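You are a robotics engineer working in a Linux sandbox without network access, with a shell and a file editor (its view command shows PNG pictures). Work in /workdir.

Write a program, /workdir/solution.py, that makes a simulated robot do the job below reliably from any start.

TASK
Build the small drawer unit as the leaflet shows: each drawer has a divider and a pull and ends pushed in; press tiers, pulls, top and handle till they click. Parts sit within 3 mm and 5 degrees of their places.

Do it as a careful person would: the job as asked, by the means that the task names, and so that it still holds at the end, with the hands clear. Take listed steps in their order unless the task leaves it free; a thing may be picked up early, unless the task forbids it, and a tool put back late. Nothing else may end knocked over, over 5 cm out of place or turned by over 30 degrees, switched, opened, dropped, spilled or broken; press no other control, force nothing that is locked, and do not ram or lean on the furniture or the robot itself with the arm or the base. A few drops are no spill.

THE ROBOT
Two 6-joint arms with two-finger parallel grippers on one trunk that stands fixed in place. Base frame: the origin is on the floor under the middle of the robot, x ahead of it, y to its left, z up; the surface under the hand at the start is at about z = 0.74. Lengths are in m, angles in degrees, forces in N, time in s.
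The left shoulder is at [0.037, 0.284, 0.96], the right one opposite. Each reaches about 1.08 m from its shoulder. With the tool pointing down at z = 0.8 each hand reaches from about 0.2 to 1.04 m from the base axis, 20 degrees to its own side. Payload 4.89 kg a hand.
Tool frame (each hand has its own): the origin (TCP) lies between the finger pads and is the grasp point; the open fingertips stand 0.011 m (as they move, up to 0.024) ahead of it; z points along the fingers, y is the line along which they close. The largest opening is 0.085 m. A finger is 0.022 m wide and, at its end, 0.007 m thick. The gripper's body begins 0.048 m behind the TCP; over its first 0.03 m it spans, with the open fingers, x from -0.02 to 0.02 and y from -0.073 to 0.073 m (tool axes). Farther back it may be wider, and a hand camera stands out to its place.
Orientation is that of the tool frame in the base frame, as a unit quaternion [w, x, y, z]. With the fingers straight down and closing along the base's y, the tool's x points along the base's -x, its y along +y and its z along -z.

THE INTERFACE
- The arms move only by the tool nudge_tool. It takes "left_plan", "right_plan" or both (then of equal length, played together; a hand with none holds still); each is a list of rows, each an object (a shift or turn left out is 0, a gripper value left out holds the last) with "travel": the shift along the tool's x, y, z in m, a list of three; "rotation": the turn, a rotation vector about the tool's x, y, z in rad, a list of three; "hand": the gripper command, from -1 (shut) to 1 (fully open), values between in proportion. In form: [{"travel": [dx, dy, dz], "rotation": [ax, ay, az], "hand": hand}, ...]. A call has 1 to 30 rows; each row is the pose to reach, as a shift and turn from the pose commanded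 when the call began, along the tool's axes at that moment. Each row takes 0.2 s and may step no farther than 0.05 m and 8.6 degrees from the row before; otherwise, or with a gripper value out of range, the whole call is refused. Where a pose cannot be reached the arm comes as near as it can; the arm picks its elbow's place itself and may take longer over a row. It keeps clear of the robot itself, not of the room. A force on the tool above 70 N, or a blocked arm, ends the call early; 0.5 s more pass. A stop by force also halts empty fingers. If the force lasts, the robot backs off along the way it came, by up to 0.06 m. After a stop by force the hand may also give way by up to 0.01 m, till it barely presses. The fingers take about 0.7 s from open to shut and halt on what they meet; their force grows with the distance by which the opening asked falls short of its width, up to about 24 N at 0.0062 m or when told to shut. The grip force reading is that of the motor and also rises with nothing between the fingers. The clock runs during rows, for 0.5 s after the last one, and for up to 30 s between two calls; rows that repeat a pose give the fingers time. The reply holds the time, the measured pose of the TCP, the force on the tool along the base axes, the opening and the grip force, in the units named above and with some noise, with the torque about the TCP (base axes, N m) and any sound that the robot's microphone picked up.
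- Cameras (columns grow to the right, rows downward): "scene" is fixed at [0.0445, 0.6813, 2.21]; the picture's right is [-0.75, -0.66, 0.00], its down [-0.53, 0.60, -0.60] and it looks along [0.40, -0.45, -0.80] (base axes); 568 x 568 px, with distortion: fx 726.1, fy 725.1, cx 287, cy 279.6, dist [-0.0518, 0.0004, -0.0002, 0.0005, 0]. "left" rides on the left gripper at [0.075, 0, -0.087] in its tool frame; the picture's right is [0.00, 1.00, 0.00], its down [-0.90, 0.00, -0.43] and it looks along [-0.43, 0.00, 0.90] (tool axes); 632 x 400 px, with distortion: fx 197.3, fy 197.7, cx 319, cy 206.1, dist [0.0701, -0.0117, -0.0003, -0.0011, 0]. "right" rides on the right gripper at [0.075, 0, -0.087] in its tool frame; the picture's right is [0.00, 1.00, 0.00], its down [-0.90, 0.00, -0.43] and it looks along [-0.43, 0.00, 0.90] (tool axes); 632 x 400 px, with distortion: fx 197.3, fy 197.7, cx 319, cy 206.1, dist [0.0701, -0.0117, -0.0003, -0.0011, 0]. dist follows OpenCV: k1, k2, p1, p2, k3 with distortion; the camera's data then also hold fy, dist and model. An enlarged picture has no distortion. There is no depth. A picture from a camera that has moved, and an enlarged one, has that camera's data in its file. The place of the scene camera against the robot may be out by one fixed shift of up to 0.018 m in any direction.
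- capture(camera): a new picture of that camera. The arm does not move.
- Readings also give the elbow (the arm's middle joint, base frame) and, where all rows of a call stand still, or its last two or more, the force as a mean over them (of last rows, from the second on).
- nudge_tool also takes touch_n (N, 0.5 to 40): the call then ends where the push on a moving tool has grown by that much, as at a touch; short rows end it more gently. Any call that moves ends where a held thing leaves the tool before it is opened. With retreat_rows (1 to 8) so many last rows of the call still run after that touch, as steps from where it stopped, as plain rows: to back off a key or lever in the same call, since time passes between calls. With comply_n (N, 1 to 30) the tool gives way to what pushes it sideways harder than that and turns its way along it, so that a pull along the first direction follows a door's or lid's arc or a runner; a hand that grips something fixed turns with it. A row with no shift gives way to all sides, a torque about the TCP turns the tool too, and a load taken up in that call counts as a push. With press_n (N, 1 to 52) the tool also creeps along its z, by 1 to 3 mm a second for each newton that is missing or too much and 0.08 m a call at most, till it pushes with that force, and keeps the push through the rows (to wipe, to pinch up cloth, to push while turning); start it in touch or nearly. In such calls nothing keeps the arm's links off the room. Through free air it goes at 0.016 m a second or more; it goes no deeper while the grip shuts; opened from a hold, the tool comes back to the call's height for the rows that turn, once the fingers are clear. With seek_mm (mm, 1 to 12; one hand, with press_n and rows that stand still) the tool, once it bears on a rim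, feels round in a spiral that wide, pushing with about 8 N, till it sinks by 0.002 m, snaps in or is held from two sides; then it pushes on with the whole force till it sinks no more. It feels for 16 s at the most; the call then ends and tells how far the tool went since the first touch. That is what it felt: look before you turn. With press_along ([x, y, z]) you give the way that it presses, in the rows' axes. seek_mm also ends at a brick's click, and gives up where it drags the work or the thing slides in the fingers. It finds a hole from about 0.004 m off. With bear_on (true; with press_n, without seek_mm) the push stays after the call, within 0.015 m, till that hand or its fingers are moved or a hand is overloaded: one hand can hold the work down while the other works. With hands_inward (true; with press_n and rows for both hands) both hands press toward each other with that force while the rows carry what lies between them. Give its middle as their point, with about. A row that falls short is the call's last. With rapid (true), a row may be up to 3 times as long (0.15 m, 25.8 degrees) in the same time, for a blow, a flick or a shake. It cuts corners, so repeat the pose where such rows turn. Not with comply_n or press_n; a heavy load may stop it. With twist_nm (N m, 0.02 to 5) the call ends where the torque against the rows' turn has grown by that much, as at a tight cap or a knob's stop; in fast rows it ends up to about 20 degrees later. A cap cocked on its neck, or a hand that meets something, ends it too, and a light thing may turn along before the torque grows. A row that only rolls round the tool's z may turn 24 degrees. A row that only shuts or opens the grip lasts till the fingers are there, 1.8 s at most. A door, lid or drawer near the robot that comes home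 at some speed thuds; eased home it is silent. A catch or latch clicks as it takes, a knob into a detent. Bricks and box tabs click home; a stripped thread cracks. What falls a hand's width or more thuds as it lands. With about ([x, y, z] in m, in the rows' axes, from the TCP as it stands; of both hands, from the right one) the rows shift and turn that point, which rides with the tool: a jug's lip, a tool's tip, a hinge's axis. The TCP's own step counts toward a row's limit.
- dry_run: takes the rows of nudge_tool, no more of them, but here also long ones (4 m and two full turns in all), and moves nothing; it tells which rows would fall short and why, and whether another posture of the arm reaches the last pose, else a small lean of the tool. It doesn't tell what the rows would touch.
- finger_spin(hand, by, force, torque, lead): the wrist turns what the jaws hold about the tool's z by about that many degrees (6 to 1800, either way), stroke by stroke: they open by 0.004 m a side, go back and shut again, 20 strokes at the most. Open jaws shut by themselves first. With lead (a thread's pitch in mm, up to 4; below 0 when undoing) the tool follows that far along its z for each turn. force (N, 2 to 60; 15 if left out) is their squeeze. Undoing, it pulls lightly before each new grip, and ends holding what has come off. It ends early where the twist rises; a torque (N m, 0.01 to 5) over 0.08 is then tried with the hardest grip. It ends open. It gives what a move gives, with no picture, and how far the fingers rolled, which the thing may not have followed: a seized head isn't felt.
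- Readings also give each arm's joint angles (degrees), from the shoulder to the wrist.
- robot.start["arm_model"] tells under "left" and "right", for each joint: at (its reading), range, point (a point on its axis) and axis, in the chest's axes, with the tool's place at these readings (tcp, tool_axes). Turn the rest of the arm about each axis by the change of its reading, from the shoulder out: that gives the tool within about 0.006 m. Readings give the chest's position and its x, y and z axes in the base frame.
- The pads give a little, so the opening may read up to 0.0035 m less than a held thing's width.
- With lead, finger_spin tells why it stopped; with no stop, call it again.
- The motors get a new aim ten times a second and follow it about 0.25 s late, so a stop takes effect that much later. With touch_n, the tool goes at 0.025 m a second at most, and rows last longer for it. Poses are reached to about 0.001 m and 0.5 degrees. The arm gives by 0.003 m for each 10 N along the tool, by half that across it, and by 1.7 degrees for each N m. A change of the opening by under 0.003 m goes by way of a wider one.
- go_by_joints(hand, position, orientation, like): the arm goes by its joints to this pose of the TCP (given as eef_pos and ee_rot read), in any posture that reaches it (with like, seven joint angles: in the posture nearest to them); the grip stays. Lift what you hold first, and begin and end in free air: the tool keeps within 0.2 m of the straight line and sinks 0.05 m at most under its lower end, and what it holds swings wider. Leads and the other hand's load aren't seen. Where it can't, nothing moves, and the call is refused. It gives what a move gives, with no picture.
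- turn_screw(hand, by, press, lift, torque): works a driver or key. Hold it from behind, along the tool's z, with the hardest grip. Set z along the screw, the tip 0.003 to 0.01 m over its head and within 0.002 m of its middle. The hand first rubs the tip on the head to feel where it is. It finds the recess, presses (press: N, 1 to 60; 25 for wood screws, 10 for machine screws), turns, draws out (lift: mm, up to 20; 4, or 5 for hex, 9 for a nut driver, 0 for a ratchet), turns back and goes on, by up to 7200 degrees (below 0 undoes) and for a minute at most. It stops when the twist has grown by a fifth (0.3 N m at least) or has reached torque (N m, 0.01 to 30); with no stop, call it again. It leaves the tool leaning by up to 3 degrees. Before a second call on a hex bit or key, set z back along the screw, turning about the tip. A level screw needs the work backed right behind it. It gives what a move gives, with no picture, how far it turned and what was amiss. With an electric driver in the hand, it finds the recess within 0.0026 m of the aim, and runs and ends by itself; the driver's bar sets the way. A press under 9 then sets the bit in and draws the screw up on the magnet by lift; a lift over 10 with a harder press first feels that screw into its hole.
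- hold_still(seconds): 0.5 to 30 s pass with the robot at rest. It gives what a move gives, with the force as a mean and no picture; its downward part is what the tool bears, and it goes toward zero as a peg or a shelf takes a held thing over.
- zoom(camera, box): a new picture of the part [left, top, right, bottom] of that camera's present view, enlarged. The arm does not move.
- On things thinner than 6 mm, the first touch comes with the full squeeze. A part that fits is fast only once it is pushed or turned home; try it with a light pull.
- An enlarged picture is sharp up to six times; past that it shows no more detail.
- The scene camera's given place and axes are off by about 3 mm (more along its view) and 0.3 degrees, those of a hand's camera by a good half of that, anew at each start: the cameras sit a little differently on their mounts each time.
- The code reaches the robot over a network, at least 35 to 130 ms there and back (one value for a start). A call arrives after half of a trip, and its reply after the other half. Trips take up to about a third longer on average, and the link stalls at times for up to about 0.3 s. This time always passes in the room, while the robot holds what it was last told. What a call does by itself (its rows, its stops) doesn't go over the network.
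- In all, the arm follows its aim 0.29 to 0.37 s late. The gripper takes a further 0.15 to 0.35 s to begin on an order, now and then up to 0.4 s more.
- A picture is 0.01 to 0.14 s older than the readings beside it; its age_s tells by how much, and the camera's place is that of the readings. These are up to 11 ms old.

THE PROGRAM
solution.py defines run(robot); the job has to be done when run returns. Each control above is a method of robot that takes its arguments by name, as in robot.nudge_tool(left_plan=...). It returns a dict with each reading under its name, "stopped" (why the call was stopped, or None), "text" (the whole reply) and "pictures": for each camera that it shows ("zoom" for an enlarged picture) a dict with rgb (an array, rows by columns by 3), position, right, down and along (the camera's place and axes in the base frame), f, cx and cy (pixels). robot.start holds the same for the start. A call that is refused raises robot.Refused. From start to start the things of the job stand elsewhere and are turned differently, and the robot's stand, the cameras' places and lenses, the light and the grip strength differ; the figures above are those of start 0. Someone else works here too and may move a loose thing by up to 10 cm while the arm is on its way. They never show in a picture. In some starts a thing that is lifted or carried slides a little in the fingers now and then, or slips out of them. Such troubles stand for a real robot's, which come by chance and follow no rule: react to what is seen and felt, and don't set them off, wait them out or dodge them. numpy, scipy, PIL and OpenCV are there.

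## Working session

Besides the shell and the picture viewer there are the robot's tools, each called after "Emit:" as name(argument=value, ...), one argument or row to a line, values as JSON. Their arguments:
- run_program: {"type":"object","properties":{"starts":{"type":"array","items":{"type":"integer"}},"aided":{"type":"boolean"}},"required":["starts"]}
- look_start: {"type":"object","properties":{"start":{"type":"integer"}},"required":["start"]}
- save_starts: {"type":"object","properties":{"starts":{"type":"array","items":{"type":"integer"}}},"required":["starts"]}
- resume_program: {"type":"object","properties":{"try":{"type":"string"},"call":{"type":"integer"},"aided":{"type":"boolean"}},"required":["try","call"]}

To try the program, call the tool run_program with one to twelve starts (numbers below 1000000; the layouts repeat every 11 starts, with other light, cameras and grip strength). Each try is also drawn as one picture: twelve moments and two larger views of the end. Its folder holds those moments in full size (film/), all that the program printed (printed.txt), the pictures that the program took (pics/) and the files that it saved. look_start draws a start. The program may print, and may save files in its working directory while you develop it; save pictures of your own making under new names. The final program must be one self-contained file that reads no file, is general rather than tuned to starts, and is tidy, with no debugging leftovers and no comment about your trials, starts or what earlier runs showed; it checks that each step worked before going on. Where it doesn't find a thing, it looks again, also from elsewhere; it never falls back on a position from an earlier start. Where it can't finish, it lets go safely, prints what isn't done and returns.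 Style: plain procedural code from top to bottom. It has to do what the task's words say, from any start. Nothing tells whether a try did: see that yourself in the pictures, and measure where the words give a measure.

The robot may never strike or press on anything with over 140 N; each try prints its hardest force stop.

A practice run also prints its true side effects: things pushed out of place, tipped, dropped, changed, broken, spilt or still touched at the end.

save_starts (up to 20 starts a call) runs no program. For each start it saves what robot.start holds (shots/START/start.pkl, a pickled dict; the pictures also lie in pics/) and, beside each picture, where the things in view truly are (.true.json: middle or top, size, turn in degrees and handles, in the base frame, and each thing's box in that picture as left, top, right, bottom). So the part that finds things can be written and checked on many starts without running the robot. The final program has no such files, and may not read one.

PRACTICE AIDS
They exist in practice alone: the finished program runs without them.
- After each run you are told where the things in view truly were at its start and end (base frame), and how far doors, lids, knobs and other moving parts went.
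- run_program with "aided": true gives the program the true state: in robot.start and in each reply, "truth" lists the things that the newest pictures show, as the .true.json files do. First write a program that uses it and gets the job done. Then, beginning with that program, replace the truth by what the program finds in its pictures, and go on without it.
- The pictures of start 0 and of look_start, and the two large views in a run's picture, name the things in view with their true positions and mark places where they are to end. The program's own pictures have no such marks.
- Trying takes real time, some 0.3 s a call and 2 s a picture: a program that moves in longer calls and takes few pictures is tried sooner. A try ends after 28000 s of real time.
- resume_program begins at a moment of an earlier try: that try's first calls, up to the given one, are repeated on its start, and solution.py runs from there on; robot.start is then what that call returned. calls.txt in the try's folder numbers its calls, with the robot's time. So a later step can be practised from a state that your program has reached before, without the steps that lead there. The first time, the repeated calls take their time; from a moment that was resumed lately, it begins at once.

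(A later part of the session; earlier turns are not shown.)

```bash
cd /workdir && python tmp/sum.py 035 | cut -c1-330
```

```text
## 035_start56 == end real 1415
@0 take_stock None n0   lost[]
@21 grey tier [yellow tier l t15 w3] n1 e0.81 c0.92  down[1035, 360]
@33 grey tier [grey tier r t5 w3] n1 e0.70 c0.89  down[740, -20]
@45 drawer [drawer 3 r t0 w2.4] n2 e0.57 c0.64  SLID[0.6, -0.1, 4.3, -0.3, -0.34, 0.01] ok
@94 purple tier [purple tier l t0 w3] n1 e0.38 c0.82  SLID[-0.7, 0.4, 8.3, -0.15, 3.29, 0.1] ok PRESS snap ok
@116 drawer [drawer 2 r t0 w2.4] n2 e0.62 c0.63  ok
@152 divider [divider 1 l t0 w2.9] n1 e0.68 c0.75  off[0.4, 1.0, 0.5, 1.9, -0.07, -0.16]
@168 yellow tier [yellow tier l t15 w3] n1 e0.57 c0.66  SLID[-0.2, 0.4, 2.7, -0.39, 0.22, -0.2] snap ok
@185 drawer [drawer 1 r t0 w2.4] n1 e0.64 c0.84  down[720, -210]
@197 drawer [drawer 1 r t0 w2.4] n0 e0.75 c1.00  thud #204STOP:stopped in row 10 (right hand): the held thing left the tool; the commanded pose is n !Trouble: the right hand was stopped on its way: stopped in row 10 (right hand): the held thing left the tool; the commanded pose is now the measured one
@204 take_stock None n0 e0.73 c0.97  lost['drawer 1']
@228 drawer [drawer 1 r t0 w2.4] n1 e0.77 c0.95  down[720, -210]
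@241 drawer [drawer 1 r t0 w2.4] n2 e0.56 c0.64  ok
@273 divider [divider 3 l t0 w2.9] n1 e0.64 c0.71  off[0.2, 1.2, 0.7, 2.06, -0.01, 0.04]
@289 top tray [top tray l t0 w3] n1 e0.74 c0.56  off[-0.1, -0.0, 2.4, 0.05, 0.01, -0.21] PRESS snap ok
@313 handle [handle l t10 w71.4] n1 e0.58 c0.69  off[0.5, -0.3, 2.4, 0.14, 0.25, -0.16] PRESS snap off[0.9, -0.3, 1.3, 0.84, -0.73, -0.38] out[1.3, 0.9, 2.0]
@313 push_in ('drawer 1', [-0.0, -2.3, 3.0, 0.0, 0.0, 0 n0  
@313 push_in ('drawer 3', [-0.0, -3.0, 3.0, 0.0, 0.0, 0 n0 e0.52 c0.78  out[0.4, 1.0, 0.6] !Done.
## 035_start59 == end real 1575
@0 take_stock None n0   lost[]
@21 grey tier [yellow tier l t0 w3] n1 e0.80 c0.92  down[750, 285]
@33 grey tier [grey tier r t0 w3] n1 e0.69 c0.90  down[740, -30] SLID[-0.4, -0.2, 1.1, -1.55, -0.21, -0.04]
@45 drawer [drawer 1 r t0 w2.4] n0 e0.77 c1.00  #51STOP:stopped in row 1 (right hand): the held thing left the tool; the commanded pose is no !Trouble: the right hand was stopped on its way: stopped in row 1 (right hand): the held thing left the tool; the commanded pose is now the measured one
@51 take_stock None n0 e0.68 c0.99  lost['drawer 1']
@74 drawer [drawer 1 r t0 w2.4] n2 e0.49 c0.69  ok
@139 drawer [drawer 3 r t0 w2.4] n0 e0.76 c1.00  thud #146STOP:stopped in row 8 (right hand): the held thing left the tool; the commanded pose is no !Trouble: the right hand was stopped on its way: stopped in row 8 (right hand): the held thing left the tool; the commanded pose is now the measured one
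@146 take_stock None n0 e0.71 c0.96  lost['drawer 3']
@170 drawer [drawer 3 r t0 w2.4] n2 e0.55 c0.58  ok
@203 divider [divider 1 l t0 w2.9] n1 e0.47 c0.72  SLID[0.2, -0.1, 6.2, -0.25, 1.14, 0.33] ok
@219 yellow tier [yellow tier l t0 w3] n0 e0.86 c0.93  #225STOP:stopped in row 1 (left hand): the held thing left the tool; the commanded pose is now !Trouble: the left hand was stopped on its way: stopped in row 1 (left hand): the held thing left the tool; the commanded pose is now the measured one
@225 take_stock None n0 e0.73 c0.89  lost['yellow tier']
@266 drawer [drawer 2 r t0 w2.4] n2 e0.18 c0.56  SLID[-1.6, -0.0, 5.6, 0.4, 0.95, -0.15] ok
@300 divider [divider 3 l t5 w2.9] n1 e0.62 c0.78  off[1.0, 1.4, -0.1, 2.15, 0.13, 0.11]
@316 top tray [top tray l t5 w3] n1 e0.70 c0.66  off[-0.2, 0.1, 1.8, -0.25, 0.17, -0.01] PRESS snap ok
@342 handle [handle l t20 w71.4] n1 e0.14 c0.20  off[-0.1, 0.0, 1.9, -0.33, 0.31, -0.35] PRESS snap off[-0.4, 0.4, 2.4, -0.11, 0.44, -0.31] out[2.1, 1.5, 2.4]
@342 push_in ('drawer 2', [-0.4, -2.5, 3.0, 0.0, 0.0, - n0  
@342 push_in ('drawer 3', [0.1, -3.4, 3.0, 0.0, 0.0, 0. n0  
@342 push_in ('drawer 1', [0.0, -3.1, 3.0, 0.0, 0.0, 0. n0 e0.15 c0.19  out[0.8, 0.4, 0.4] !Done.
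## 035_start60 == end real 1436
@0 take_stock None n0   lost[]
@21 grey tier [grey tier r t0 w3] n1 e0.79 c0.85  down[740, -60]
@33 drawer [drawer 2 r t0 w2.4] n2 e0.39 c0.71  SLID[0.2, -0.1, 6.6, -0.81, -0.48, -0.06] ok
@51 pull [pull 2 r t0 w24] n0 e0.70 c0.94  !Trouble: the fingers did not close on the pull 2
@56 take_stock None n0   lost[]
@102 purple tier [purple tier l t0 w3] n0 e0.68 c0.87  #108STOP:stopped in row 9 (left hand): the held thing left the tool; the commanded pose is now !Trouble: the left hand was stopped on its way: stopped in row 9 (left hand): the held thing left the tool; the commanded pose is now the measured one
@108 take_stock None n0 e0.80 c0.86  lost['purple tier']
@131 purple tier [purple tier l t1 w3] n1 e0.52 c0.60  off[-0.2, -0.1, 1.2, 0.04, -0.03, -0.22] PRESS snap ok
@154 drawer [drawer 1 r t0 w2.4] n2 e0.63 c0.58  ok
@187 divider [divider 2 l t0 w2.9] n1 e0.61 c0.74  SLID[0.4, 0.0, -0.6, 0.06, -1.57, 0.09] off[-0.2, 0.8, -0.4, 1.2, 0.86, 0.05]
@203 yellow tier [yellow tier l t0 w3] n1 e0.62 c0.71  ok PRESS snap ok
@225 drawer [drawer 3 r t0 w2.4] n1 e0.75 c0.98  down[855, -225]
@238 drawer [drawer 3 r t0 w2.4] n2 e0.62 c0.68  ok
@255 pull [pull 1 r t25 w24] n3 e0.13 c0.47  snap off[-1.7, -0.4, 1.6, 0.33, -0.54, -0.71]
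@296 top tray [top tray l t0 w3] n1 e0.74 c0.63  SLID[-0.6, -0.3, 2.5, -1.52, 0.32, 0.02] off[-0.0, 0.2, 1.6, 0.05, 0.03, 0.12] PRESS snap ok
@321 handle [handle l t5 w71.4] n1 e0.54 c0.76  SLID[-1.1, 0.2, -1.2, 0.27, -1.78, -0.16] off[0.2, 0.1, 2.5, 0.43, 0.42, -0.13] PRESS snap ok out[0.9, 1.9, 0.8]
@321 push_in ('drawer 2', [0.5, -2.9, 3.0, 0.0, 0.0, 0. n0 e0.18 c0.22  out[0.8, 0.9, 0.8] !Done.
## 035_start64 == end real 1455
@0 take_stock None n0   lost[]
@21 grey tier [yellow tier l t5 w3] n1 e0.75 c0.90  down[1005, 315]
@33 grey tier [grey tier r t0 w3] n1 e0.70 c0.88  down[730, -40]
@45 drawer [drawer 2 r t0 w2.4] n2 e0.52 c0.65  ok
@94 purple tier [purple tier l t0 w3] n1 e0.56 c0.64  ok PRESS snap ok
@117 drawer [drawer 1 r t0 w2.4] n2 e0.61 c0.62  ok
@135 pull [pull 3 r t10 w24] n0 e0.70 c0.95  #141STOP:stopped in row 16 (right hand): the held thing left the tool; the commanded pose is n !Trouble: the right hand was stopped on its way: stopped in row 16 (right hand): the held thing left the tool; the commanded pose is now the measured one
@141 take_stock None n0 e0.65 c0.96  lost['pull 3']
@165 pull [pull 3 r t1 w17.8] n0 e0.49 c0.72 
@181 pull n1 e0.36 c0.80  down[720, 90] SLID[-2.6, -0.0, -1.6, 0.77, -2.08, -0.41]
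@203 divider [divider 3 l t0 w2.9] n1 e0.66 c0.69  off[0.0, -0.2, -1.4, 0.48, 0.21, -0.29]
@218 yellow tier [yellow tier l t5 w3] n1 e0.33 c0.73  SLID[-1.9, -0.0, 14.0, -1.31, 0.23, -0.09] off[-0.7, -0.1, 1.6, 0.02, 0.13, 0.07] PRESS snap ok
@244 drawer [drawer 3 r t0 w2.4] n2 e0.62 c0.68  ok
@262 pull [pull 2 r t55 w24] n1 e0.69 c0.74  down[900, -405]
@307 top tray [top tray l t0 w3] n1 e0.75 c0.63  off[-0.2, 0.2, 2.2, 0.25, -0.07, -0.04] PRESS snap ok
@331 handle [handle l t5 w71.4] n1 e0.65 c0.77  off[-0.3, -0.1, 2.9, -0.52, -0.28, 0.18] PRESS snap ok out[0.8, 1.1, 1.0]
@331 push_in ('drawer 3', [0.1, -2.0, 3.0, 0.0, 0.0, 0. n0  
@331 push_in ('drawer 2', [-0.0, -2.1, 3.0, 0.0, 0.0, 0 n0 e0.54 c0.75  out[0.9, 0.8, 0.2] !Done.
## 035_start66 == end real 1389
@0 take_stock None n0   lost[]
@21 grey tier [yellow tier l t20 w3] n1 e0.63 c0.94  down[1035, 330]
@33 grey tier [grey tier r t0 w3] n1 e0.69 c0.77  down[740, -20]
@46 drawer [drawer 2 r t0 w2.4] n2 e0.58 c0.67  ok
@94 purple tier [purple tier l t0 w3] n0 e0.82 c0.88  #100STOP:stopped in row 18 (left hand): the held thing left the tool; the commanded pose is no !Trouble: the left hand was stopped on its way: stopped in row 18 (left hand): the held thing left the tool; the commanded pose is now the measured one
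@100 take_stock None n0 e0.82 c0.91  lost['purple tier']
@123 purple tier [purple tier l t0 w3] n1 e0.56 c0.88  SLID[-0.9, 0.2, 4.2, -0.7, 2.78, 0.11] snap ok
@139 drawer [drawer 3 r t0 w2.4] n2 e0.58 c0.65  ok
@188 yellow tier [yellow tier l t15 w3] n1 e0.63 c0.77  SLID[0.0, 0.2, 3.8, 0.09, 0.94, -0.0] snap ok
@204 drawer [drawer 1 r t0 w2.4] n0 e0.81 c1.00  #209STOP:stopped in row 8 (right hand): the held thing left the tool; the commanded pose is no !Trouble: the drawer 1 could not be lifted
@209 take_stock None n0 e0.74 c0.98  lost['drawer 1']
@233 drawer [drawer 1 r t0 w2.4] n2 e0.59 c0.63  ok
@266 divider [divider 1 l t0 w2.9] n1 e0.68 c0.77  off[-0.5, 0.5, -0.1, 1.53, 0.18, 0.34]
@300 handle [handle l t5 w71.4] n1 e0.31 c0.69  SLID[-3.2, 0.2, 9.0, -0.17, -1.17, -0.34] off[-0.3, 0.2, 2.2, -0.31, 0.14, 0.82] PRESS snap ok out[0.7, 1.1, 0.5]
@300 push_in ('drawer 2', [0.1, -2.1, 3.0, 0.0, 0.0, 0. n0 e0.63 c0.75  out[0.6, 0.7, 0.9] !Done.
## 035_start67 == end real 1292
@0 take_stock None n0   lost[]
@21 grey tier [yellow tier l t15 w3] n1 e0.78 c0.95  down[1035, 360]
@33 grey tier [grey tier r t5 w3] n1 e0.73 c0.89  down[740, -20]
@45 drawer [drawer 3 r t0 w2.4] n2 e0.52 c0.60  ok
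@78 divider [divider 2 l t0 w2.9] n1 e0.65 c0.74  off[-0.2, 1.0, 0.6, 1.59, 0.01, -0.07]
@94 purple tier [purple tier l t0 w3] n1 e0.57 c0.78  off[-0.3, -0.1, 1.8, 0.1, -0.02, -0.07] PRESS snap ok
@115 drawer [drawer 1 r t0 w2.4] n2 e0.61 c0.63  ok
@134 pull [pull 1 r t0 w24] n1 e0.63 c0.58  snap off[-0.0, -0.4, 1.2, -0.79, -0.24, 0.01]
@185 drawer [drawer 2 r t0 w2.4] n1 e0.76 c1.00  down[750, -225]
@197 drawer [drawer 2 r t0 w2.4] n2 e0.61 c0.65  ok
@215 pull [pull 3 r t15 w24] n1 e0.16 c0.69  snap pop off[-1.1, 0.5, 0.6, 2.31, -0.74, -0.2] PRESS snap off[-0.1, -0.1, 1.6, -0.6, -0.58, 0.25]
@237 divider [divider 3 l t0 w2.9] n1 e0.65 c0.72  off[0.0, 0.7, 0.1, 1.45, 0.37, -0.06]
@253 top tray [top tray l t0 w3] n1 e0.74 c0.61  off[0.3, -0.1, 1.8, 0.16, -0.05, -0.02] PRESS snap ok
@276 handle [handle l t10 w71.4] n1 e0.55 c0.70  SLID[0.6, -0.0, -1.0, 0.14, -2.71, -0.43] off[0.6, -1.0, 2.7, 0.35, 0.23, -0.25] PRESS snap off[0.4, -1.0, 2.7, 0.21, -0.05, -0.2] out[0.6, 2.2, 1.1]
@276 push_in ('drawer 2', [-0.1, -3.2, 3.0, 0.0, 0.0, - n0  
@276 push_in ('drawer 3', [-0.2, -2.1, 3.0, 0.0, 0.0, 0 n0 e0.55 c0.77  out[0.5, 0.2, 0.4] !Done.
## 035_start68 == end real 1137
@0 take_stock None n0   lost[]
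@21 grey tier [grey tier r t0 w3] n1 e0.74 c0.89  down[790, -40]
@33 drawer [drawer 1 r t0 w2.4] n2 e0.57 c0.63  ok
@66 divider [divider 2 l t0 w2.9] n1 e0.66 c0.78  off[0.4, 0.5, 0.2, 1.63, 0.08, -0.02]
@97 drawer [drawer 2 r t0 w2.4] n2 e0.54 c0.69  ok
@130 divider [divider 1 l t0 w2.9] n1 e0.61 c0.75  off[0.3, 1.2, -0.3, 1.39, 0.5, 0.21]
@146 yellow tier [yellow tier l t0 w3] n1 e0.65 c0.63  off[0.1, 0.7, 1.3, 0.04, 0.04, -0.05] PRESS snap ok
@168 drawer [drawer 3 r t10 w2.4] n1 e0.74 c0.96  down[825, -210]
@181 drawer [drawer 3 r t0 w2.4] n2 e0.59 c0.71  off[0.5, 0.2, 2.7, 0.25, 0.22, 0.04]
@199 pull [pull 2 r t15 w24] n1 e0.53 c0.74  SLID[-1.4, 0.2, 0.4, 0.9, 1.98, 0.55] snap ok
@214 divider [divider 3 l t10 w2.9] n1 e0.64 c0.65  off[-0.3, 1.5, 0.3, 2.61, 0.03, 0.17]
@231 top tray [top tray l t20 w3] n1 e0.72 c0.60  off[-0.0, 0.1, 1.6, 0.04, -0.03, -0.06] PRESS snap ok
@254 handle [handle l t15 w71.4] n1 e0.65 c0.61  SLID[0.5, 0.1, -2.1, 0.27, -1.76, -0.11] off[0.1, -0.2, 2.2, -0.17, 0.16, -0.06] PRESS snap ok out[0.9, 0.8, 0.5] !Done.
## 035_start69 == end real 1492
@0 take_stock None n0   lost[]
@21 grey tier [yellow tier l t15 w3] n1 e0.76 c0.94  down[1020, 330]
@33 grey tier [grey tier r t0 w3] n2 e0.58 c0.88  down[700, 30]
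@46 drawer [drawer 2 r t0 w2.4] n2 e0.18 c0.65  ok
@64 pull [pull 2 r t0 w24] n0 e0.66 c0.94  #70STOP:stopped in row 12 (right hand): the held thing left the tool; the commanded pose is n !Trouble: the right hand was stopped on its way: stopped in row 12 (right hand): the held thing left the tool; the commanded pose is now the measured one
@70 take_stock None n0 e0.59 c0.90  lost['pull 2']
@109 divider [divider 3 l t0 w2.9] n5 e0.58 c0.76  off[-0.1, 1.3, 0.8, 2.09, 0.72, 0.06]
@141 purple tier [purple tier l t0 w3] n1 e0.47 c0.86  off[0.9, -0.4, 1.6, -0.16, -0.63, 0.06] PRESS snap ok
@164 drawer [drawer 3 r t0 w2.4] n2 e0.19 c0.57  ok
@183 pull [pull 3 r t0 w24] n3 e0.15 c0.65  snap ok
@206 divider [divider 1 l t0 w2.9] n10 e0.54 c0.64  SLID[-3.7, 0.1, -1.2, 0.25, -0.96, -0.08] SLID[-3.5, 0.0, -0.9, -0.0, -0.12, -0.05] SLID[-3.6, -0.0, -0.5, -0.04, 0.17, -0.03] SLID[-3.3, 0.0, -1.0, 0.11, -1.08, -0.06] SLID[-3.2, 0.1, -1.6, 0.21, -2.1, -0.04] ok
@257 yellow tier [yellow tier l t15 w3] n2 e0.56 c0.75  SLID[-2.4, 0.0, 3.8, -0.78, 1.12, -0.31] snap ok
@280 drawer [drawer 1 r t0 w2.4] n2 e0.17 c0.65  SLID[-0.9, -0.2, 12.9, -1.84, 0.72, 0.01] off[0.4, -0.1, 1.3, 0.05, -0.28, -0.1]
@299 pull [pull 1 r t25 w24] n1 e0.16 c0.56  snap ok
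@314 divider [divider 2 l t0 w2.9] n1 e0.56 c0.76  off[0.0, 1.1, -0.3, 1.39, 0.77, 0.03]
@330 top tray [top tray l t0 w3] n1 e0.71 c0.67  off[-0.5, -0.0, 1.9, 0.1, 0.02, 0.03] PRESS snap ok
@352 handle [handle l t5 w71.4] n1 e0.55 c0.82  SLID[0.2, -0.0, -1.8, 0.01, -1.82, -0.15] off[0.1, 0.3, 2.7, 0.41, 0.31, 0.14] PRESS snap off[0.6, -0.4, 2.3, 0.13, -0.27, -0.07] out[1.4, 3.5, 2.8]
@352 push_in ('drawer 1', [0.2, -2.4, 3.0, 0.0, 0.0, 0. n0  
@352 push_in ('drawer 3', [-0.1, -3.8, 3.0, 0.0, 0.0, - n0  
@352 push_in ('drawer 2', [0.2, -4.5, 3.0, 0.0, 0.0, 0. n0 e0.58 c0.78  out[0.2, 0.8, 0.3] !Done.
## 035_start70 == end real 1303
@0 take_stock None n0   lost[]
@21 grey tier [yellow tier r t0 w3] n0 e0.06 c0.27  down[990, -435] !Trouble: the yellow tier is not where it was
@23 take_stock None n0   lost[]
@37 grey tier [yellow tier l t0 w3] n1 e0.80 c0.92  down[720, 285]
@49 grey tier [grey tier r t0 w3] n1 e0.70 c0.93  down[730, -30]
@61 drawer [drawer 3 r t0 w2.4] n2 e0.53 c0.68  ok
@109 purple tier [purple tier l t0 w3] n1 e0.53 c0.79  off[-0.1, -0.6, 1.3, 0.16, 0.38, 0.08] PRESS snap ok
@131 drawer [drawer 1 r t0 w2.4] n2 e0.62 c0.58  off[-0.7, -0.2, 1.4, 0.09, -0.2, 0.09]
@199 drawer [drawer 2 r t0 w2.4] n2 e0.19 c0.63  off[-0.7, -0.4, 1.5, 0.05, -0.13, 0.07]
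@217 pull [pull 3 r t30 w13.3] n0 e0.02 c0.00  !Trouble: the pull 3 is not where it was
@219 take_stock None n0   lost[]
@233 pull [pull 3 r t0 w24] n1 e0.57 c0.78  snap off[-0.1, 0.0, 1.4, -0.61, -0.61, -0.03]
@249 divider [divider 3 l t5 w2.9] n1 e0.64 c0.80  off[-0.0, 0.9, 0.4, 1.21, 0.1, -0.19]
@265 top tray [top tray l t5 w3] n1 e0.71 c0.67  off[-0.3, 0.0, 1.7, -0.14, 0.07, 0.06] PRESS snap ok
@290 handle [handle l t20 w71.4] n1 e0.60 c0.59  off[-0.5, -0.6, 1.8, -0.63, 0.21, -0.44] PRESS snap off[-0.3, -0.2, 1.3, -0.88, 0.41, -0.27] out[1.6, 1.0, 1.3]
@290 push_in ('drawer 2', [0.1, -2.0, 3.0, 0.0, 0.0, -0 n0  
@290 push_in ('drawer 1', [0.1, -2.6, 3.0, 0.0, 0.0, 0. n0  
@290 push_in ('drawer 3', [-0.1, -2.3, 3.0, 0.0, 0.0, 0 n0 e0.68 c0.75  out[0.5, 0.5, 0.7] !Done.
## 035_start71 == end real 1287
@0 take_stock None n0   lost[]
@21 grey tier [grey tier r t0 w3] n1 e0.77 c0.89  down[740, -60]
@33 drawer [drawer 1 r t0 w2.4] n2 e0.59 c0.76  ok
@97 drawer [drawer 2 r t0 w2.4] n2 e0.58 c0.59  ok
@146 yellow tier [yellow tier l t0 w3] n1 e0.64 c0.65  off[-0.0, 0.0, 1.5, 0.14, 0.07, -0.17] PRESS snap ok
@169 drawer [drawer 3 r t0 w2.4] n1 e0.81 c0.95  down[855, -225]
@182 drawer [drawer 3 r t0 w2.4] n2 e0.62 c0.67  ok
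@199 pull [pull 2 r t25 w24] n6 e0.15 c0.44  snap off[-3.0, -0.3, 2.0, -0.56, -0.36, -0.02]
@236 divider [divider 1 l t0 w2.9] n1 e0.63 c0.74  SLID[-1.0, 0.0, 1.0, 0.08, 1.83, 0.05] off[-0.5, 1.0, -0.1, 2.27, -0.0, -0.0]
@252 top tray [top tray l t0 w3] n1 e0.70 c0.56  off[-0.5, 0.3, 2.2, 0.23, 0.04, 0.11] PRESS snap ok
@279 handle [handle l t5 w71.4] n1 e0.65 c0.71  off[0.3, -0.3, 2.3, 0.31, -0.26, 0.53] PRESS snap off[0.5, -0.1, 1.2, 0.93, -0.71, -0.03] out[0.9, 0.8, 1.0]
@279 push_in ('drawer 3', [0.3, -2.0, 3.0, 0.0, 0.0, 0. n0  
@279 push_in ('drawer 1', [0.5, -1.9, 3.0, 0.0, 0.0, 0. n0 e0.65 c0.74  out[0.5, 0.7, -0.2] !Done.
## 035_start72 == end real 1283
@0 take_stock None n0   lost[]
@21 grey tier [purple tier l t0 w3] n1 e0.69 c0.74  down[720, 210]
@33 grey tier [grey tier r t0 w3] n1 e0.70 c0.85  down[740, 40]
@46 drawer [drawer 3 r t0 w2.4] n2 e0.55 c0.66  ok
@78 divider [divider 3 l t0 w2.9] n1 e0.65 c0.73  off[-0.3, 0.7, 0.7, 1.97, -0.04, -0.15]
@94 purple tier [purple tier l t0 w3] n1 e0.53 c0.64  ok PRESS snap ok
@118 drawer [drawer 1 r t0 w2.4] n2 e0.61 c0.59  ok
@167 yellow tier [yellow tier l t0 w3] n1 e0.57 c0.71  ok PRESS snap ok
@190 drawer [drawer 2 r t0 w2.4] n2 e0.61 c0.62  ok
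@209 pull [pull 3 r t15 w24] n1 e0.15 c0.44  snap ok
@240 top tray [top tray l t5 w3] n1 e0.70 c0.62  off[-0.3, 0.4, 1.7, 0.02, 0.08, -0.09] PRESS snap ok
@263 handle [handle l t10 w71.4] n1 e0.65 c0.70  off[0.3, -0.1, 2.1, -0.04, 0.19, 0.48] PRESS snap ok out[2.1, 0.7, 2.0]
@263 push_in ('drawer 1', [0.1, -3.1, 3.0, 0.0, 0.0, -0 n0  
@263 push_in ('drawer 3', [0.1, -3.0, 3.0, 0.0, 0.0, 0. n0 e0.71 c0.81  out[-0.3, 0.6, -0.1] !Done.
## 035_start73 == end real 1249
@0 take_stock None n0   lost[]
@21 grey tier [yellow tier r t0 w3] n2 e0.73 c0.93  down[690, -240] !Trouble: the yellow tier met something above the table
@31 take_stock None n0   lost[]
@47 grey tier n1 e0.36 c0.72  down[690, -240] SLID[-1.4, 0.2, 23.9, 1.26, 1.25, 0.1]
@54 grey tier [grey tier r t0 w3] n1 e0.68 c0.81  down[740, 10]
@67 drawer [drawer 1 r t0 w2.4] n2 e0.51 c0.64  ok
@131 drawer [drawer 3 r t0 w2.4] n2 e0.51 c0.63  ok
@197 drawer [drawer 2 r t0 w2.4] n2 e0.59 c0.67  ok
@216 pull [pull 3 r t20 w13.3] n1 e0.52 c0.70  snap off[-1.5, -0.5, 0.9, -0.67, -0.24, -0.47]
@231 divider [divider 3 l t10 w2.9] n1 e0.59 c0.81  off[-0.0, 1.5, 0.1, 2.26, -0.18, -0.1]
@247 top tray [top tray l t5 w3] n1 e0.68 c0.70  off[0.4, 0.2, 1.9, -0.01, 0.03, 0.05] PRESS snap off[-0.4, 0.3, 1.3, -0.21, -0.04, -0.03]
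@272 handle [handle l t15 w71.4] n1 e0.49 c0.60  SLID[2.0, -0.1, 0.0, -0.07, -1.63, -0.25] off[-0.3, -0.0, 1.9, -0.61, 0.33, 0.44] PRESS snap off[-0.1, 0.4, 1.7, 1.56, -0.31, -0.06] out[1.1, 1.2, 1.7]
@272 push_in ('drawer 2', [-0.1, -2.2, 3.0, 0.0, 0.0, - n0  
@272 push_in ('drawer 3', [-0.1, -2.7, 3.0, 0.0, 0.0, - n0  
@272 push_in ('drawer 1', [-0.2, -2.1, 3.0, 0.0, 0.0, 0 n0 e0.70 c0.76  out[0.2, 0.5, 0.4] !Done.
```

```bash
cd /workdir && n=$(grep -n "met something" runs/035_start73/log.txt | head -1 | cut -d: -f1); sed -n "$((n-22)),$((n+50))p" runs/035_start73/log.txt | cut -c1-420; grep -m1 "<< survey" runs/035_start73/log.txt
```

```text
  best pull 2 1 q0.64
  best pull 3 1 q0.61
  best rack 1 q0.58
  best handle 1 q0.63
== state 21 grey tier real 147
>> advance grey tier
>> set_down ('yellow tier', [690.0, -240.0, 740.2, -0.0, -0.0, -90.0])
>> pick_up ('yellow tier', 'right', 'tilt', 0, 'w', 3.0, [48.0, 4.0, 42.0], 5.1)
#22 t54.7 r[18] [732.8, -6.4, 832.0] F[-0.3, 0.1, 0.3] o14.1   
  fit1 yellow tier ['r'] e0.84 c0.93 [521] [0.1, -0.7, 0.1, 0.0, 0.0, -0.03]
#24 t57.7 r[11] [733.0, -7.0, 783.4] F[-0.9, -0.4, -0.2] o13.2 {'touch_n': 5}  
#25 t58.9 r[1] [733.0, -6.9, 783.6] F[0.0, -0.2, -0.2] o2.7   
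#26 t61.2 r[8] [734.9, -4.5, 848.1] F[-0.2, -0.4, 0.0] o2.7   
#27 t63.9 r[10] [692.1, -285.9, 848.1] F[0.2, -0.4, -0.5] o2.7   
  fit2 yellow tier ['r'] e0.73 c0.98 [316] [-1.3, -0.0, 1.3, 0.02, -0.45, 0.11]
<< refit_in_hand [-1.2, -0.0, 1.3, 0.02, -0.45, 0.11]
#29 t64.9 r[1] [692.7, -287.3, 846.1] F[1.1, 0.7, -1.5] o2.7   
<< guide [-0.3, 0.1, 0.5, 0.23, 0.1, 0.01]
#30 t68.6 r[17] [694.5, -288.1, 795.1] F[-0.9, 0.0, 2.8] o2.7 {'touch_n': 3} STOP:stopped in row 16 (right hand): the force on the tool changed by as much as was asked; the commanded pose now  
<< guide [0.9, 1.8, 15.1, 0.11, -0.36, 0.01]
#31 t69.7 r[8] [694.4, -288.1, 795.1] F[0.8, 0.2, -0.1] o2.7 {'touch_n': 3} STOP:stopped in row 3 (right hand): the force on the tool changed by as much as was asked; the commanded pose now l 
<< guide [0.8, 1.7, 15.2, 0.11, -0.25, 0.01]
PRINT Trouble: the yellow tier met something above the table
  File "solution.py", line 2090, in lay_foundation
  File "solution.py", line 2065, in rearrange
  File "solution.py", line 2277, in g
  File "solution.py", line 1672, in set_down

== state 31 recover real 203
>> take_stock None
#32 t70.7 r[1] [694.5, -288.1, 795.1] F[-0.2, 0.4, -0.1] o2.7   
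#33 t73.7 r[11] [694.8, -288.7, 855.3] F[0.2, 0.1, -0.3] o2.7 {'touch_n': 20}  
#34 t78.1 l[18] [599.7, 399.7, 1061.3] F[-0.7, -0.4, 0.4] o85.0   
#35 t80.6 r[9] [601.4, -400.7, 1061.3] F[0.1, 0.1, -1.2] o2.7   
>> survey 
#36 t83.2 l[10] [772.5, 357.8, 1019.7] F[0.0, 0.1, 0.1] o85.0 r[10] [774.8, -160.1, 1019.9] F[0.6, 0.7, -0.5] o2.7   
#39 t85.2 l[6] [896.0, 359.6, 1017.2] F[0.6, -0.2, 0.4] o85.0 r[6] [896.3, -157.2, 1022.2] F[0.6, 0.5, -0.7] o2.7   
#42 t87.7 l[9] [894.4, 98.2, 1026.4] F[-0.2, -0.2, 0.5] o85.0 r[9] [895.5, -422.6, 1018.1] F[0.2, -0.4, -1.4] o2.7   
#45 t89.7 l[6] [775.8, 103.0, 1019.4] F[-0.3, -0.0, 0.4] o85.0 r[6] [776.2, -420.6, 1020.3] F[-0.6, 0.1, -0.9] o2.7   
  best grey tier 1 q0.63
  best purple tier 1 q0.53
  best top tray 1 q0.66
  best drawer 1 1 q0.86
  best drawer 2 1 q0.79
  best drawer 3 1 q0.68
  best pull 1 1 q0.61
  best pull 2 1 q0.48
  best pull 3 1 q0.62
  best rack 1 q0.57
  best handle 1 q0.67
  best divider 1 1 q0.65
  best divider 2 1 q0.62
  best divider 3 1 q0.66
<< survey [('grey tier', [868.0, -141.0, 740.0, -91]), ('yellow tier', [774.0, -373.0, 977.0, -90]), ('purple tier', [709.0, 198.0, 740.0, -94]), ('top tray', [908.0, 35.0, 740.0, 32]), ('drawer 1', [699.0, -422.0, 740.0, -100]), ('drawer 2', [872.0, -300.0, 740.0, 84]), ('drawer 3', [702.0, -116.0, 740.0, 92]), ('pull 1', [715.0, -331.0, 740.0, -167]), ('pull 2', [921.0, -389.0, 740.0, -170]), ('pull 3', [1001.0, -2
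== state 47 grey tier real 267
>> advance grey tier
>> set_down ('yellow tier', [690.0, -240.0, 740.2, -0.0, -0.0, -90.0])
#48 t95.9 r[8] [692.1, -286.1, 848.1] F[-0.3, -0.3, -1.0] o3.2   
  fit3 yellow tier ['r'] e0.39 c0.72 [181] [0.8, 0.0, 0.2, 0.08, 2.41, 0.26]
  fit4 yellow tier ['r'] e0.36 c0.76 [173] [-0.6, 0.1, 4.4, 0.05, 5.93, 0.35]
  fit5 yellow tier ['r'] e0.64 c1.00 [346] [0.2, -0.1, 22.5, 1.26, 1.7, 0.1]
<< refit_in_hand [-1.4, 0.2, 23.9, 1.26, 1.25, 0.1]
#50 t97.4 r[3] [691.6, -286.9, 868.0] F[-0.4, 0.0, -0.3] o3.2   
<< guide [-1.3, -0.5, -0.2, -0.1, 0.0, -0.1]
#51 t101.4 r[17] [691.7, -287.0, 803.8] F[-0.1, -0.4, -0.7] o3.2 {'touch_n': 3}  
<< guide [-1.2, -0.3, 1.6, 0.01, 0.0, -0.1]
#52 t102.7 r[1] [691.8, -287.1, 803.9] F[-0.1, 0.2, -0.3] o13.8   
#53 t104.3 r[5] [691.7, -288.3, 833.8] F[0.1, 0.4, 0.2] o13.8   
  fit6 yellow tier ['r'] e0.79 c0.94 [581] [-1.1, -0.4, -0.0, 0.0, 0.0, -0.07]
== state 54 grey tier real 300
>> advance grey tier
>> set_down ('grey tier', [740.0, 10.0, 740.2, 0.0, 0.0, -90.0])
>> pick_up ('grey tier', 'right', 'tilt', 0, 'w', 3.0, [48.0, 4.0, 42.0], 0.1)
<< survey [('grey tier', [867.0, -140.0, 740.0, -91]), ('yellow tier', [727.0, 41.0, 740.0, -86]), ('purple tier', [707.0, 198.0, 740.0, -94]), ('top tray', [907.0, 36.0, 740.0, 32]), ('drawer 1', [698.0, -422.0, 740.0, -100]), ('drawer 2', [871.0, -299.0, 740.0, 84]), ('drawer 3', [701.0, -115.0, 740.0, 92]), ('pull 1', [714.0, -330.0, 740.0, -167]), ('pull 2', [920.0, -388.0, 740.0, -170]), ('pull 3', [1000.0, -216.0, 740.0, -104]), ('rack', [865.0, 197.0, 740.0, -75]), ('handle', [968.0, 225.0, 747.0, -75])]
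```

```bash
cd /workdir && n=$(grep -n "state 206" runs/035_start69/log.txt | head -1 | cut -d: -f1); sed -n "$n,$((n+110))p" runs/035_start69/log.txt | sed 's/STOP:.*/STOP/' | cut -c1-150 | grep -v "touch_n': 6"; n=$(grep -n "state 199" runs/035_start71/log.txt | head -1 | cut -d: -f1); sed -n "$n,$((n+80))p" runs/035_start71/log.txt | sed 's/STOP:.*/STOP/' | cut -c1-150 | grep -v "touch_n': 6"
```

```text
== state 206 divider real 892
>> advance divider
>> pick_up ('divider 1', 'left', 'tilt', 0, 'w', 2.9, [0.0, 0.0, 38.0], 0.0)
#207 t418.5 l[8] [824.1, 209.5, 830.8] F[0.2, 0.7, -0.4] o13.8   
  fit81 rack ['l'] e0.79 c1.00 [172] [-0.1, 0.9, 0.0, 0.0, 0.0, 0.02]
  fit82 divider 1 ['l'] e0.78 c0.87 [141] [0.4, 0.1, -0.0, 0.0, 0.0, -0.24]
#209 t421.6 l[11] [824.0, 212.6, 783.1] F[0.1, -0.3, 0.0] o13.8 {'touch_n': 5}  
#210 t423.2 l[1] [823.9, 212.5, 783.2] F[-0.0, 0.0, 0.2] o2.7   
#211 t425.5 l[8] [822.4, 212.1, 844.4] F[0.6, 0.1, 0.0] o2.7   
#212 t429.4 r[15] [599.0, -400.2, 1058.5] F[-0.2, -0.6, 0.0] o35.2   
#213 t432.2 l[10] [712.1, 21.2, 887.1] F[-0.6, 0.6, 0.0] o2.7   
#214 t435.2 r[11] [620.6, -129.8, 1018.1] F[-0.6, 0.0, -0.2] o35.2   
  fit83 divider 1 ['l', 'r'] e0.54 c0.90 [75, 92] [-0.5, -0.0, -0.8, -0.02, -0.21, 0.11]
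  fit84 divider 1 ['l', 'r'] e0.57 c0.87 [80, 74] [-3.9, -0.0, -1.2, 0.25, -0.96, -0.08]
<< refit_in_hand [-3.7, 0.1, -1.2, 0.25, -0.96, -0.08]
  fit85 grey tier+purple tier ['l', 'r'] e0.63 c0.74 [402, 661] [-0.4, 0.0, -0.4, 0.0, 0.0, 0.03]
  fit86 drawer 3+pull 3 ['l', 'r'] e0.58 c0.90 [534, 606] [-0.5, -0.7, 0.7, 0.0, 0.0, -0.15]
<< guide [0.9, -0.0, 0.4, 0.3, -0.23, 0.12]
#218 t440.7 l[29] [712.4, 20.9, 860.0] F[1.3, -1.2, 2.4] o2.7 {'touch_n': 3} STOP
<< guide [-2.0, -0.9, 38.6, 0.05, 6.1, 0.06]
#219 t442.1 l[3] [711.3, 21.7, 863.1] F[-0.4, -0.6, -0.1] o2.7   
<< guide [-0.4, -1.1, -3.4, 0.01, 0.0, -0.16]
<< guide [-0.4, -0.0, 0.3, 0.05, 0.17, -0.03]
#221 t446.3 l[29] [712.8, 21.1, 860.0] F[-0.1, 0.5, 3.6] o2.7 {'touch_n': 3} STOP
<< guide [-2.3, 0.4, 38.6, 0.05, 6.26, 0.06]
#222 t447.6 l[3] [712.7, 21.2, 863.4] F[-0.2, -0.5, 0.0] o2.7   
<< guide [0.2, -0.1, -3.0, 0.01, 0.0, -0.16]
  fit87 divider 1 ['l', 'r'] e0.60 c0.68 [88, 76] [0.4, -0.0, 0.3, -0.0, 0.84, -0.05]
<< refit_in_hand [-3.5, 0.0, -0.9, -0.0, -0.12, -0.05]
  fit88 grey tier+purple tier ['l', 'r'] e0.63 c0.68 [476, 661] [0.1, -0.0, -0.1, 0.0, 0.0, -0.03]
  fit89 drawer 3+pull 3 ['l', 'r'] e0.59 c0.88 [505, 570] [-0.1, 0.3, 0.7, 0.0, 0.0, -0.16]
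<< guide [-0.7, 0.5, -1.6, -0.08, 0.12, -0.01]
#226 t453.1 l[29] [714.8, 17.8, 856.1] F[1.3, 1.2, 2.3] o2.7 {'touch_n': 3} STOP
<< guide [0.8, 0.5, 34.4, 0.25, 5.4, -0.02]
#227 t454.7 l[4] [714.6, 15.9, 865.5] F[-0.8, 0.5, -0.8] o2.7   
<< guide [1.7, -0.2, -1.0, -0.09, 0.4, 0.08]
<< guide [1.2, -0.1, 0.6, 0.24, 0.45, -0.01]
#229 t458.7 l[29] [713.4, 21.1, 860.6] F[-0.1, -0.9, 0.5] o2.7 {'touch_n': 3} STOP
<< guide [-1.8, -0.0, 38.9, 0.32, 6.29, 0.06]
#230 t460.1 l[3] [714.1, 20.0, 866.4] F[0.0, 0.4, -0.1] o2.7   
<< guide [0.8, 0.7, -0.2, -0.01, 0.49, -0.0]
  fit90 divider 1 ['l', 'r'] e0.61 c0.64 [110, 73] [0.0, -0.0, 0.3, -0.04, 0.29, -0.03]
<< refit_in_hand [-3.6, -0.0, -0.5, -0.04, 0.17, -0.03]
  fit91 grey tier+purple tier ['l', 'r'] e0.63 c0.68 [461, 613] [0.3, 0.6, -0.4, 0.0, 0.0, 0.27]
  fit92 drawer 3+pull 3 ['l', 'r'] e0.58 c0.88 [507, 571] [-0.3, 0.1, 0.8, 0.0, 0.0, -0.22]
<< guide [0.4, 0.5, -0.9, 0.45, -0.07, -0.25]
#234 t465.8 l[29] [712.2, 18.4, 857.4] F[0.6, 0.9, 1.2] o2.7 {'touch_n': 3} STOP
<< guide [1.1, -0.0, 35.4, 0.31, 4.06, 0.23]
#235 t467.4 l[4] [713.2, 18.8, 866.4] F[-0.1, -0.2, -0.1] o2.7   
<< guide [-0.1, 1.3, -0.6, 0.41, -0.4, -0.07]
<< guide [-0.8, -0.2, 0.3, 0.28, -0.07, 0.23]
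#237 t471.4 l[29] [715.7, 19.9, 861.3] F[-0.5, 0.2, 0.3] o2.7 {'touch_n': 3} STOP
<< guide [-1.6, -0.2, 39.3, 0.29, 5.69, 0.23]
#238 t472.7 l[3] [715.1, 19.2, 866.8] F[0.1, 0.3, 0.5] o2.7   
<< guide [0.8, -0.4, -0.2, 0.32, -0.16, 0.1]
  fit93 divider 1 ['l', 'r'] e0.57 c0.67 [77, 77] [-0.1, -0.0, -0.5, 0.11, -1.25, -0.06]
<< refit_in_hand [-3.3, 0.0, -1.0, 0.11, -1.08, -0.06]
  fit94 grey tier+purple tier ['l', 'r'] e0.65 c0.71 [463, 655] [2.5, 0.2, -0.5, 0.0, 0.0, -0.19]
  fit95 drawer 3+pull 3 ['l', 'r'] e0.56 c0.87 [477, 509] [-0.1, 0.6, 0.4, 0.0, 0.0, 0.18]
<< guide [0.2, -0.2, -0.4, 0.21, -0.43, 0.05]
#242 t478.2 l[29] [714.9, 16.3, 857.1] F[0.3, -0.4, 0.1] o2.7 {'touch_n': 3} STOP
<< guide [-0.4, 0.1, 35.6, 0.17, 3.3, 0.13]
#243 t479.8 l[4] [714.4, 15.5, 865.4] F[0.8, 0.1, 0.0] o2.7   
<< guide [2.6, -0.3, -0.9, 0.27, -2.67, -0.07]
<< guide [1.4, -0.1, -1.0, 0.23, -2.05, 0.05]
#245 t484.7 l[29] [714.3, 15.6, 857.7] F[0.0, 0.4, 2.7] o2.7 {'touch_n': 3} STOP
<< guide [2.2, -0.3, 36.2, 0.51, 2.33, 0.05]
#246 t486.3 l[4] [714.7, 14.1, 865.5] F[-0.6, 0.5, 0.0] o2.7   
<< guide [2.0, 0.2, -0.9, -0.4, -0.73, -0.0]
  fit96 divider 1 ['l', 'r'] e0.56 c0.67 [64, 86] [-0.2, -0.0, -0.5, 0.21, -1.02, -0.04]
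<< refit_in_hand [-3.2, 0.1, -1.6, 0.21, -2.1, -0.04]
  fit97 grey tier+purple tier ['l', 'r'] e0.63 c0.77 [247, 653] [0.5, 0.2, -0.3, 0.0, 0.0, -0.09]
  fit98 drawer 3+pull 3 ['l', 'r'] e0.56 c0.90 [486, 518] [0.2, -0.8, 0.5, 0.0, 0.0, -0.11]
<< guide [0.8, -0.4, -0.4, 0.17, -0.07, -0.08]
#250 t490.9 l[29] [715.8, 18.3, 859.4] F[0.3, -0.5, 2.8] o2.7 {'touch_n': 3} STOP
<< guide [-2.5, 0.4, 38.4, -0.08, 5.77, 0.01]
#251 t492.2 l[3] [716.6, 20.2, 863.5] F[0.6, 0.3, -0.5] o2.7   
<< guide [-1.6, 0.7, -2.7, -0.08, -0.08, -0.08]
<< guide [-0.2, -0.1, -0.1, 0.09, -0.15, -0.08]
#253 t500.0 l[29] [713.9, 17.0, 828.3] F[1.1, 0.9, 1.1] o2.7 {'touch_n': 3} STOP
<< guide [0.4, 0.3, 7.4, -0.15, -0.39, -0.08]
#254 t501.4 l[1] [713.1, 17.2, 828.2] F[-0.1, 0.2, 0.2] o14.0   
#255 t503.2 l[5] [714.4, 18.9, 857.5] F[-0.1, -0.1, 0.2] o14.0   
  fit99 grey tier+purple tier ['l', 'r'] e0.61 c0.71 [368, 595] [-0.0, 0.4, -0.4, 0.0, 0.0, -0.21]
  fit100 drawer 3+pull 3 ['l', 'r'] e0.59 c0.85 [511, 544] [-0.7, -1.5, 1.0, 0.0, 0.0, -0.02]
  fit101 divider 1 ['l', 'r'] e0.70 c0.83 [167, 65] [-0.0, 0.1, -0.4, 1.1, -0.48, -0.13]
<< inspect ('divider 1', [-0.4, 0.1, -0.4, 0.45, 1.11, -0.13])
== state 257 yellow tier real 1035
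>> advance yellow tier
>> pick_up ('yellow tier', 'left', 'tilt', 15, 'w', 3.0, [-48.0, 10.0, 44.0], 2.2)
#258 t509.6 l[24] [903.2, 211.7, 882.7] F[-0.6, 0.7, -0.6] o14.0   
#259 t513.1 l[14] [986.8, 295.9, 832.5] F[-0.6, 0.5, -0.4] o14.0   
  fit102 yellow tier ['l'] e0.75 c0.94 [366] [-0.2, -0.0, 0.1, 0.0, 0.0, -0.38]
#261 t516.3 l[11] [988.1, 295.7, 781.8] F[0.4, -0.3, 0.1] o14.0 {'touch_n': 5}  
#262 t517.8 l[1] [988.1, 295.8, 781.8] F[0.0, -0.1, -0.2] o2.8   
#263 t520.2 l[8] [985.4, 294.4, 849.0] F[-0.4, -0.2, -1.6] o2.8   
#264 t527.3 l[30] [716.7, 64.6, 971.7] F[-0.3, -0.2, -0.9] o2.8   
#265 t528.8 l[4] [717.3, 62.1, 902.7] F[-0.2, 0.6, -1.2] o2.8   
#266 t530.3 r[3] [637.4, -101.5, 999.1] F[0.5, -0.3, 0.2] o35.2   
  fit103 yellow tier ['l', 'r'] e0.64 c0.94 [324, 467] [-2.1, 0.2, 3.8, -0.78, 1.12, -0.31]
<< refit_in_hand [-2.4, 0.0, 3.8, -0.78, 1.12, -0.31]
== state 199 pull real 876
>> advance pull
>> pick_up ('pull 2', 'right', 'tilt', 25, 'w', 24.0, [-10.0, 0.0, 28.0], 2.8)
#200 t403.0 r[24] [929.9, -233.9, 931.9] F[0.6, -0.1, -0.1] o34.8   
#201 t405.8 r[10] [983.3, -272.3, 834.9] F[0.3, 0.1, 0.0] o34.8   
  fit74 pull 2 ['r'] e0.62 c0.91 [200] [-1.0, -0.2, 0.2, 0.0, 0.0, -0.08]
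#203 t409.5 r[14] [981.9, -272.0, 770.0] F[-0.4, 0.7, 0.9] o34.8 {'touch_n': 5}  
#204 t411.1 r[1] [981.8, -272.1, 769.9] F[0.0, 0.2, 0.1] o24.1   
#205 t413.5 r[8] [982.8, -271.9, 836.7] F[0.0, 0.2, -0.6] o24.1   
#206 t417.4 l[15] [600.6, 402.0, 1061.7] F[-0.1, 0.2, 0.2] o0.1   
#207 t423.4 r[26] [729.8, -91.7, 924.7] F[0.4, 0.0, 0.4] o24.1   
#208 t425.6 r[7] [674.9, -52.3, 924.5] F[-0.7, 0.3, 0.2] o24.1   
  fit75 pull 2 ['r', 'l'] e0.65 c0.52 [202] [-0.6, 0.1, -0.1, -0.2, 0.25, -0.02]
<< refit_in_hand [-0.7, 0.0, -0.1, -0.2, 0.25, -0.02]
  fit76 grey tier+purple tier+yellow tier ['r', 'l'] e0.60 c0.83 [133, 783] [1.8, 1.4, 0.3, 0.0, 0.0, 0.22]
  fit77 drawer 3 ['r', 'l'] e0.56 c0.72 [285, 297] [-0.3, -0.9, 0.5, 0.0, 0.0, -0.21]
<< guide [-0.1, -0.6, -0.4, -0.01, -0.26, -0.26]
#212 t430.5 r[10] [674.4, -54.4, 889.1] F[0.6, -1.0, 0.9] o24.1 {'touch_n': 3} STOP
<< guide [-0.3, -0.4, 12.0, -0.02, -0.0, 0.16]
#213 t431.9 r[9] [674.4, -54.4, 889.0] F[-0.5, -0.6, 1.7] o24.1 {'touch_n': 5} STOP
<< guide [-0.3, -0.4, 11.9, -0.02, -0.0, 0.16]
#214 t433.6 r[5] [674.5, -55.0, 903.0] F[0.3, 0.8, 0.8] o24.1   
<< guide [0.6, 0.1, -1.1, 0.02, 0.02, -0.08]
<< guide [0.4, -0.4, -0.0, -0.0, 0.02, 0.08]
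#216 t436.9 r[10] [675.2, -54.5, 889.3] F[-0.4, 1.2, 1.2] o24.1 {'touch_n': 3} STOP
<< guide [-0.3, 0.4, 12.2, -0.0, 0.02, 0.08]
#217 t438.7 r[5] [675.2, -54.7, 904.1] F[0.2, 0.0, 0.1] o24.1   
<< guide [0.2, 0.0, -0.0, 0.0, 0.0, 0.0]
  fit78 pull 2 ['r', 'l'] e0.71 c0.52 [186, 106] [1.1, 0.2, -1.3, -0.25, 0.12, -0.07]
<< refit_in_hand [0.4, 0.1, -1.4, -0.25, 0.37, -0.07]
  fit79 grey tier+purple tier+yellow tier ['r', 'l'] e0.60 c0.77 [210, 898] [0.5, 0.0, 0.4, 0.0, 0.0, -0.09]
  fit80 drawer 3 ['r', 'l'] e0.57 c0.76 [188, 298] [-0.3, 0.2, 0.2, 0.0, 0.0, -0.1]
<< guide [-0.3, 0.1, -0.2, -0.07, -0.1, 0.09]
#221 t442.0 r[10] [675.7, -54.7, 895.4] F[0.2, -0.1, -0.8] o24.1 {'touch_n': 3} STOP
<< guide [-0.0, -0.5, 19.9, -0.07, -0.1, 0.09]
#222 t443.4 r[3] [675.4, -55.4, 901.3] F[0.3, -0.2, -0.7] o24.1   
<< guide [0.7, -0.3, -1.2, 0.0, 0.0, 0.0]
<< guide [0.5, 0.2, -0.5, -0.07, -0.1, 0.09]
#224 t446.5 r[10] [674.7, -54.9, 889.3] F[0.8, -0.2, 1.3] o24.1 {'touch_n': 3} STOP
<< guide [0.2, 0.5, 13.8, -0.07, -0.1, 0.09]
#225 t448.3 r[5] [675.3, -54.4, 902.9] F[0.2, 0.6, -0.2] o24.1   
<< guide [-0.5, 0.6, 0.4, 0.0, 0.0, 0.0]
  fit81 pull 2 ['r', 'l'] e0.68 c0.56 [179, 110] [0.1, 0.2, -0.2, -0.42, -0.3, 0.12]
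<< refit_in_hand [0.6, 0.1, -1.6, -0.42, 0.07, 0.12]
  fit82 grey tier+purple tier+yellow tier ['r', 'l'] e0.62 c0.74 [152, 797] [-0.2, 0.3, 0.3, 0.0, 0.0, -0.03]
  fit83 drawer 3 ['r', 'l'] e0.56 c0.75 [194, 286] [-0.3, 0.1, 0.3, 0.0, 0.0, -0.08]
<< guide [0.0, 0.0, 0.0, -0.15, 0.2, -0.15]
#229 t452.2 r[11] [676.0, -54.8, 889.4] F[0.0, -0.4, 1.4] o24.1 {'touch_n': 3} STOP
<< guide [-0.9, 0.3, 14.1, -0.15, 0.2, -0.15]
#230 t454.0 r[5] [676.7, -54.4, 901.1] F[0.7, 0.2, 0.3] o24.1   
<< guide [-0.4, 0.7, -1.2, 0.0, 0.0, 0.0]
<< guide [-0.4, 0.6, -1.0, -0.15, 0.2, -0.15]
#232 t457.8 r[10] [675.6, -52.7, 879.5] F[0.0, 0.9, 1.6] o24.1 {'touch_n': 3} STOP
<< guide [-0.9, -0.1, 4.3, -0.17, 0.02, -0.07]
#233 t459.2 r[1] [675.2, -53.8, 879.7] F[0.1, 0.0, 0.2] o34.8   
#234 t460.8 r[4] [675.0, -53.7, 908.6] F[-0.3, 0.0, -0.6] o34.8   
  fit84 grey tier+purple tier+yellow tier ['r', 'l'] e0.66 c0.81 [103, 908] [0.1, 0.8, 0.4, 0.0, 0.0, 0.17]
  fit85 drawer 3 ['r', 'l'] e0.46 c0.76 [147, 203] [0.0, -1.0, 0.3, 0.0, 0.0, 0.04]
  fit86 drawer 3 ['r', 'l'] e0.52 c0.73 [195, 213] [0.9, 2.0, 0.8, 0.0, 0.0, -0.03]
  fit87 drawer 3 ['r', 'l'] e0.47 c0.76 [147, 202] [-0.0, 14.2, 0.3, 0.0, 0.0, 0.11]
  fit88 drawer 3 ['r', 'l'] e0.20 c0.44 [96, 79] [-0.1, 4.8, 0.4, 0.0, 0.0, 0.04]
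  fit89 drawer 3 ['r', 'l'] e0.21 c0.48 [70, 56] [-0.0, -11.1, 0.3, 0.0, 0.0, 0.01]
  fit90 drawer 3 ['r', 'l'] e0.15 c0.53 [54, 36] [-0.1, -8.6, 0.2, 0.0, 0.0, -0.03]
  fit91 pull 2 ['r', 'l'] e0.58 c0.81 [190, 271] [0.1, 0.6, 0.8, 1.41, 0.42, 0.08]
  fit92 pull 2 ['r', 'l'] e0.64 c0.70 [239, 271] [-0.6, -0.3, 2.0, -0.36, 0.57, -0.02]
<< inspect ('pull 2', [-3.0, -0.3, 2.0, -0.56, -0.36, -0.02])
== state 236 divider real 991
>> advance divider
>> pick_up ('divider 1', 'left', 'tilt', 0, 'w', 2.9, [0.0, 0.0, 38.0], 0.2)
#237 t466.1 l[18] [840.8, 254.3, 832.8] F[-0.5, -0.4, -1.0] o13.8   
  fit93 rack ['l'] e0.90 c1.00 [189] [-0.1, -0.9, -0.0, 0.0, 0.0, 0.05]
  fit94 divider 1 ['l'] e0.88 c0.91 [160] [-0.1, -0.1, 0.0, 0.0, 0.0, 0.18]
#239 t469.3 l[11] [841.1, 253.9, 787.0] F[0.0, -0.1, 0.6] o13.8 {'touch_n': 5}  
#240 t470.7 l[1] [841.1, 253.9, 786.9] F[0.1, 0.1, -0.3] o2.9   
#241 t473.2 l[9] [841.7, 255.1, 845.7] F[0.0, -0.1, 0.4] o2.9   
```

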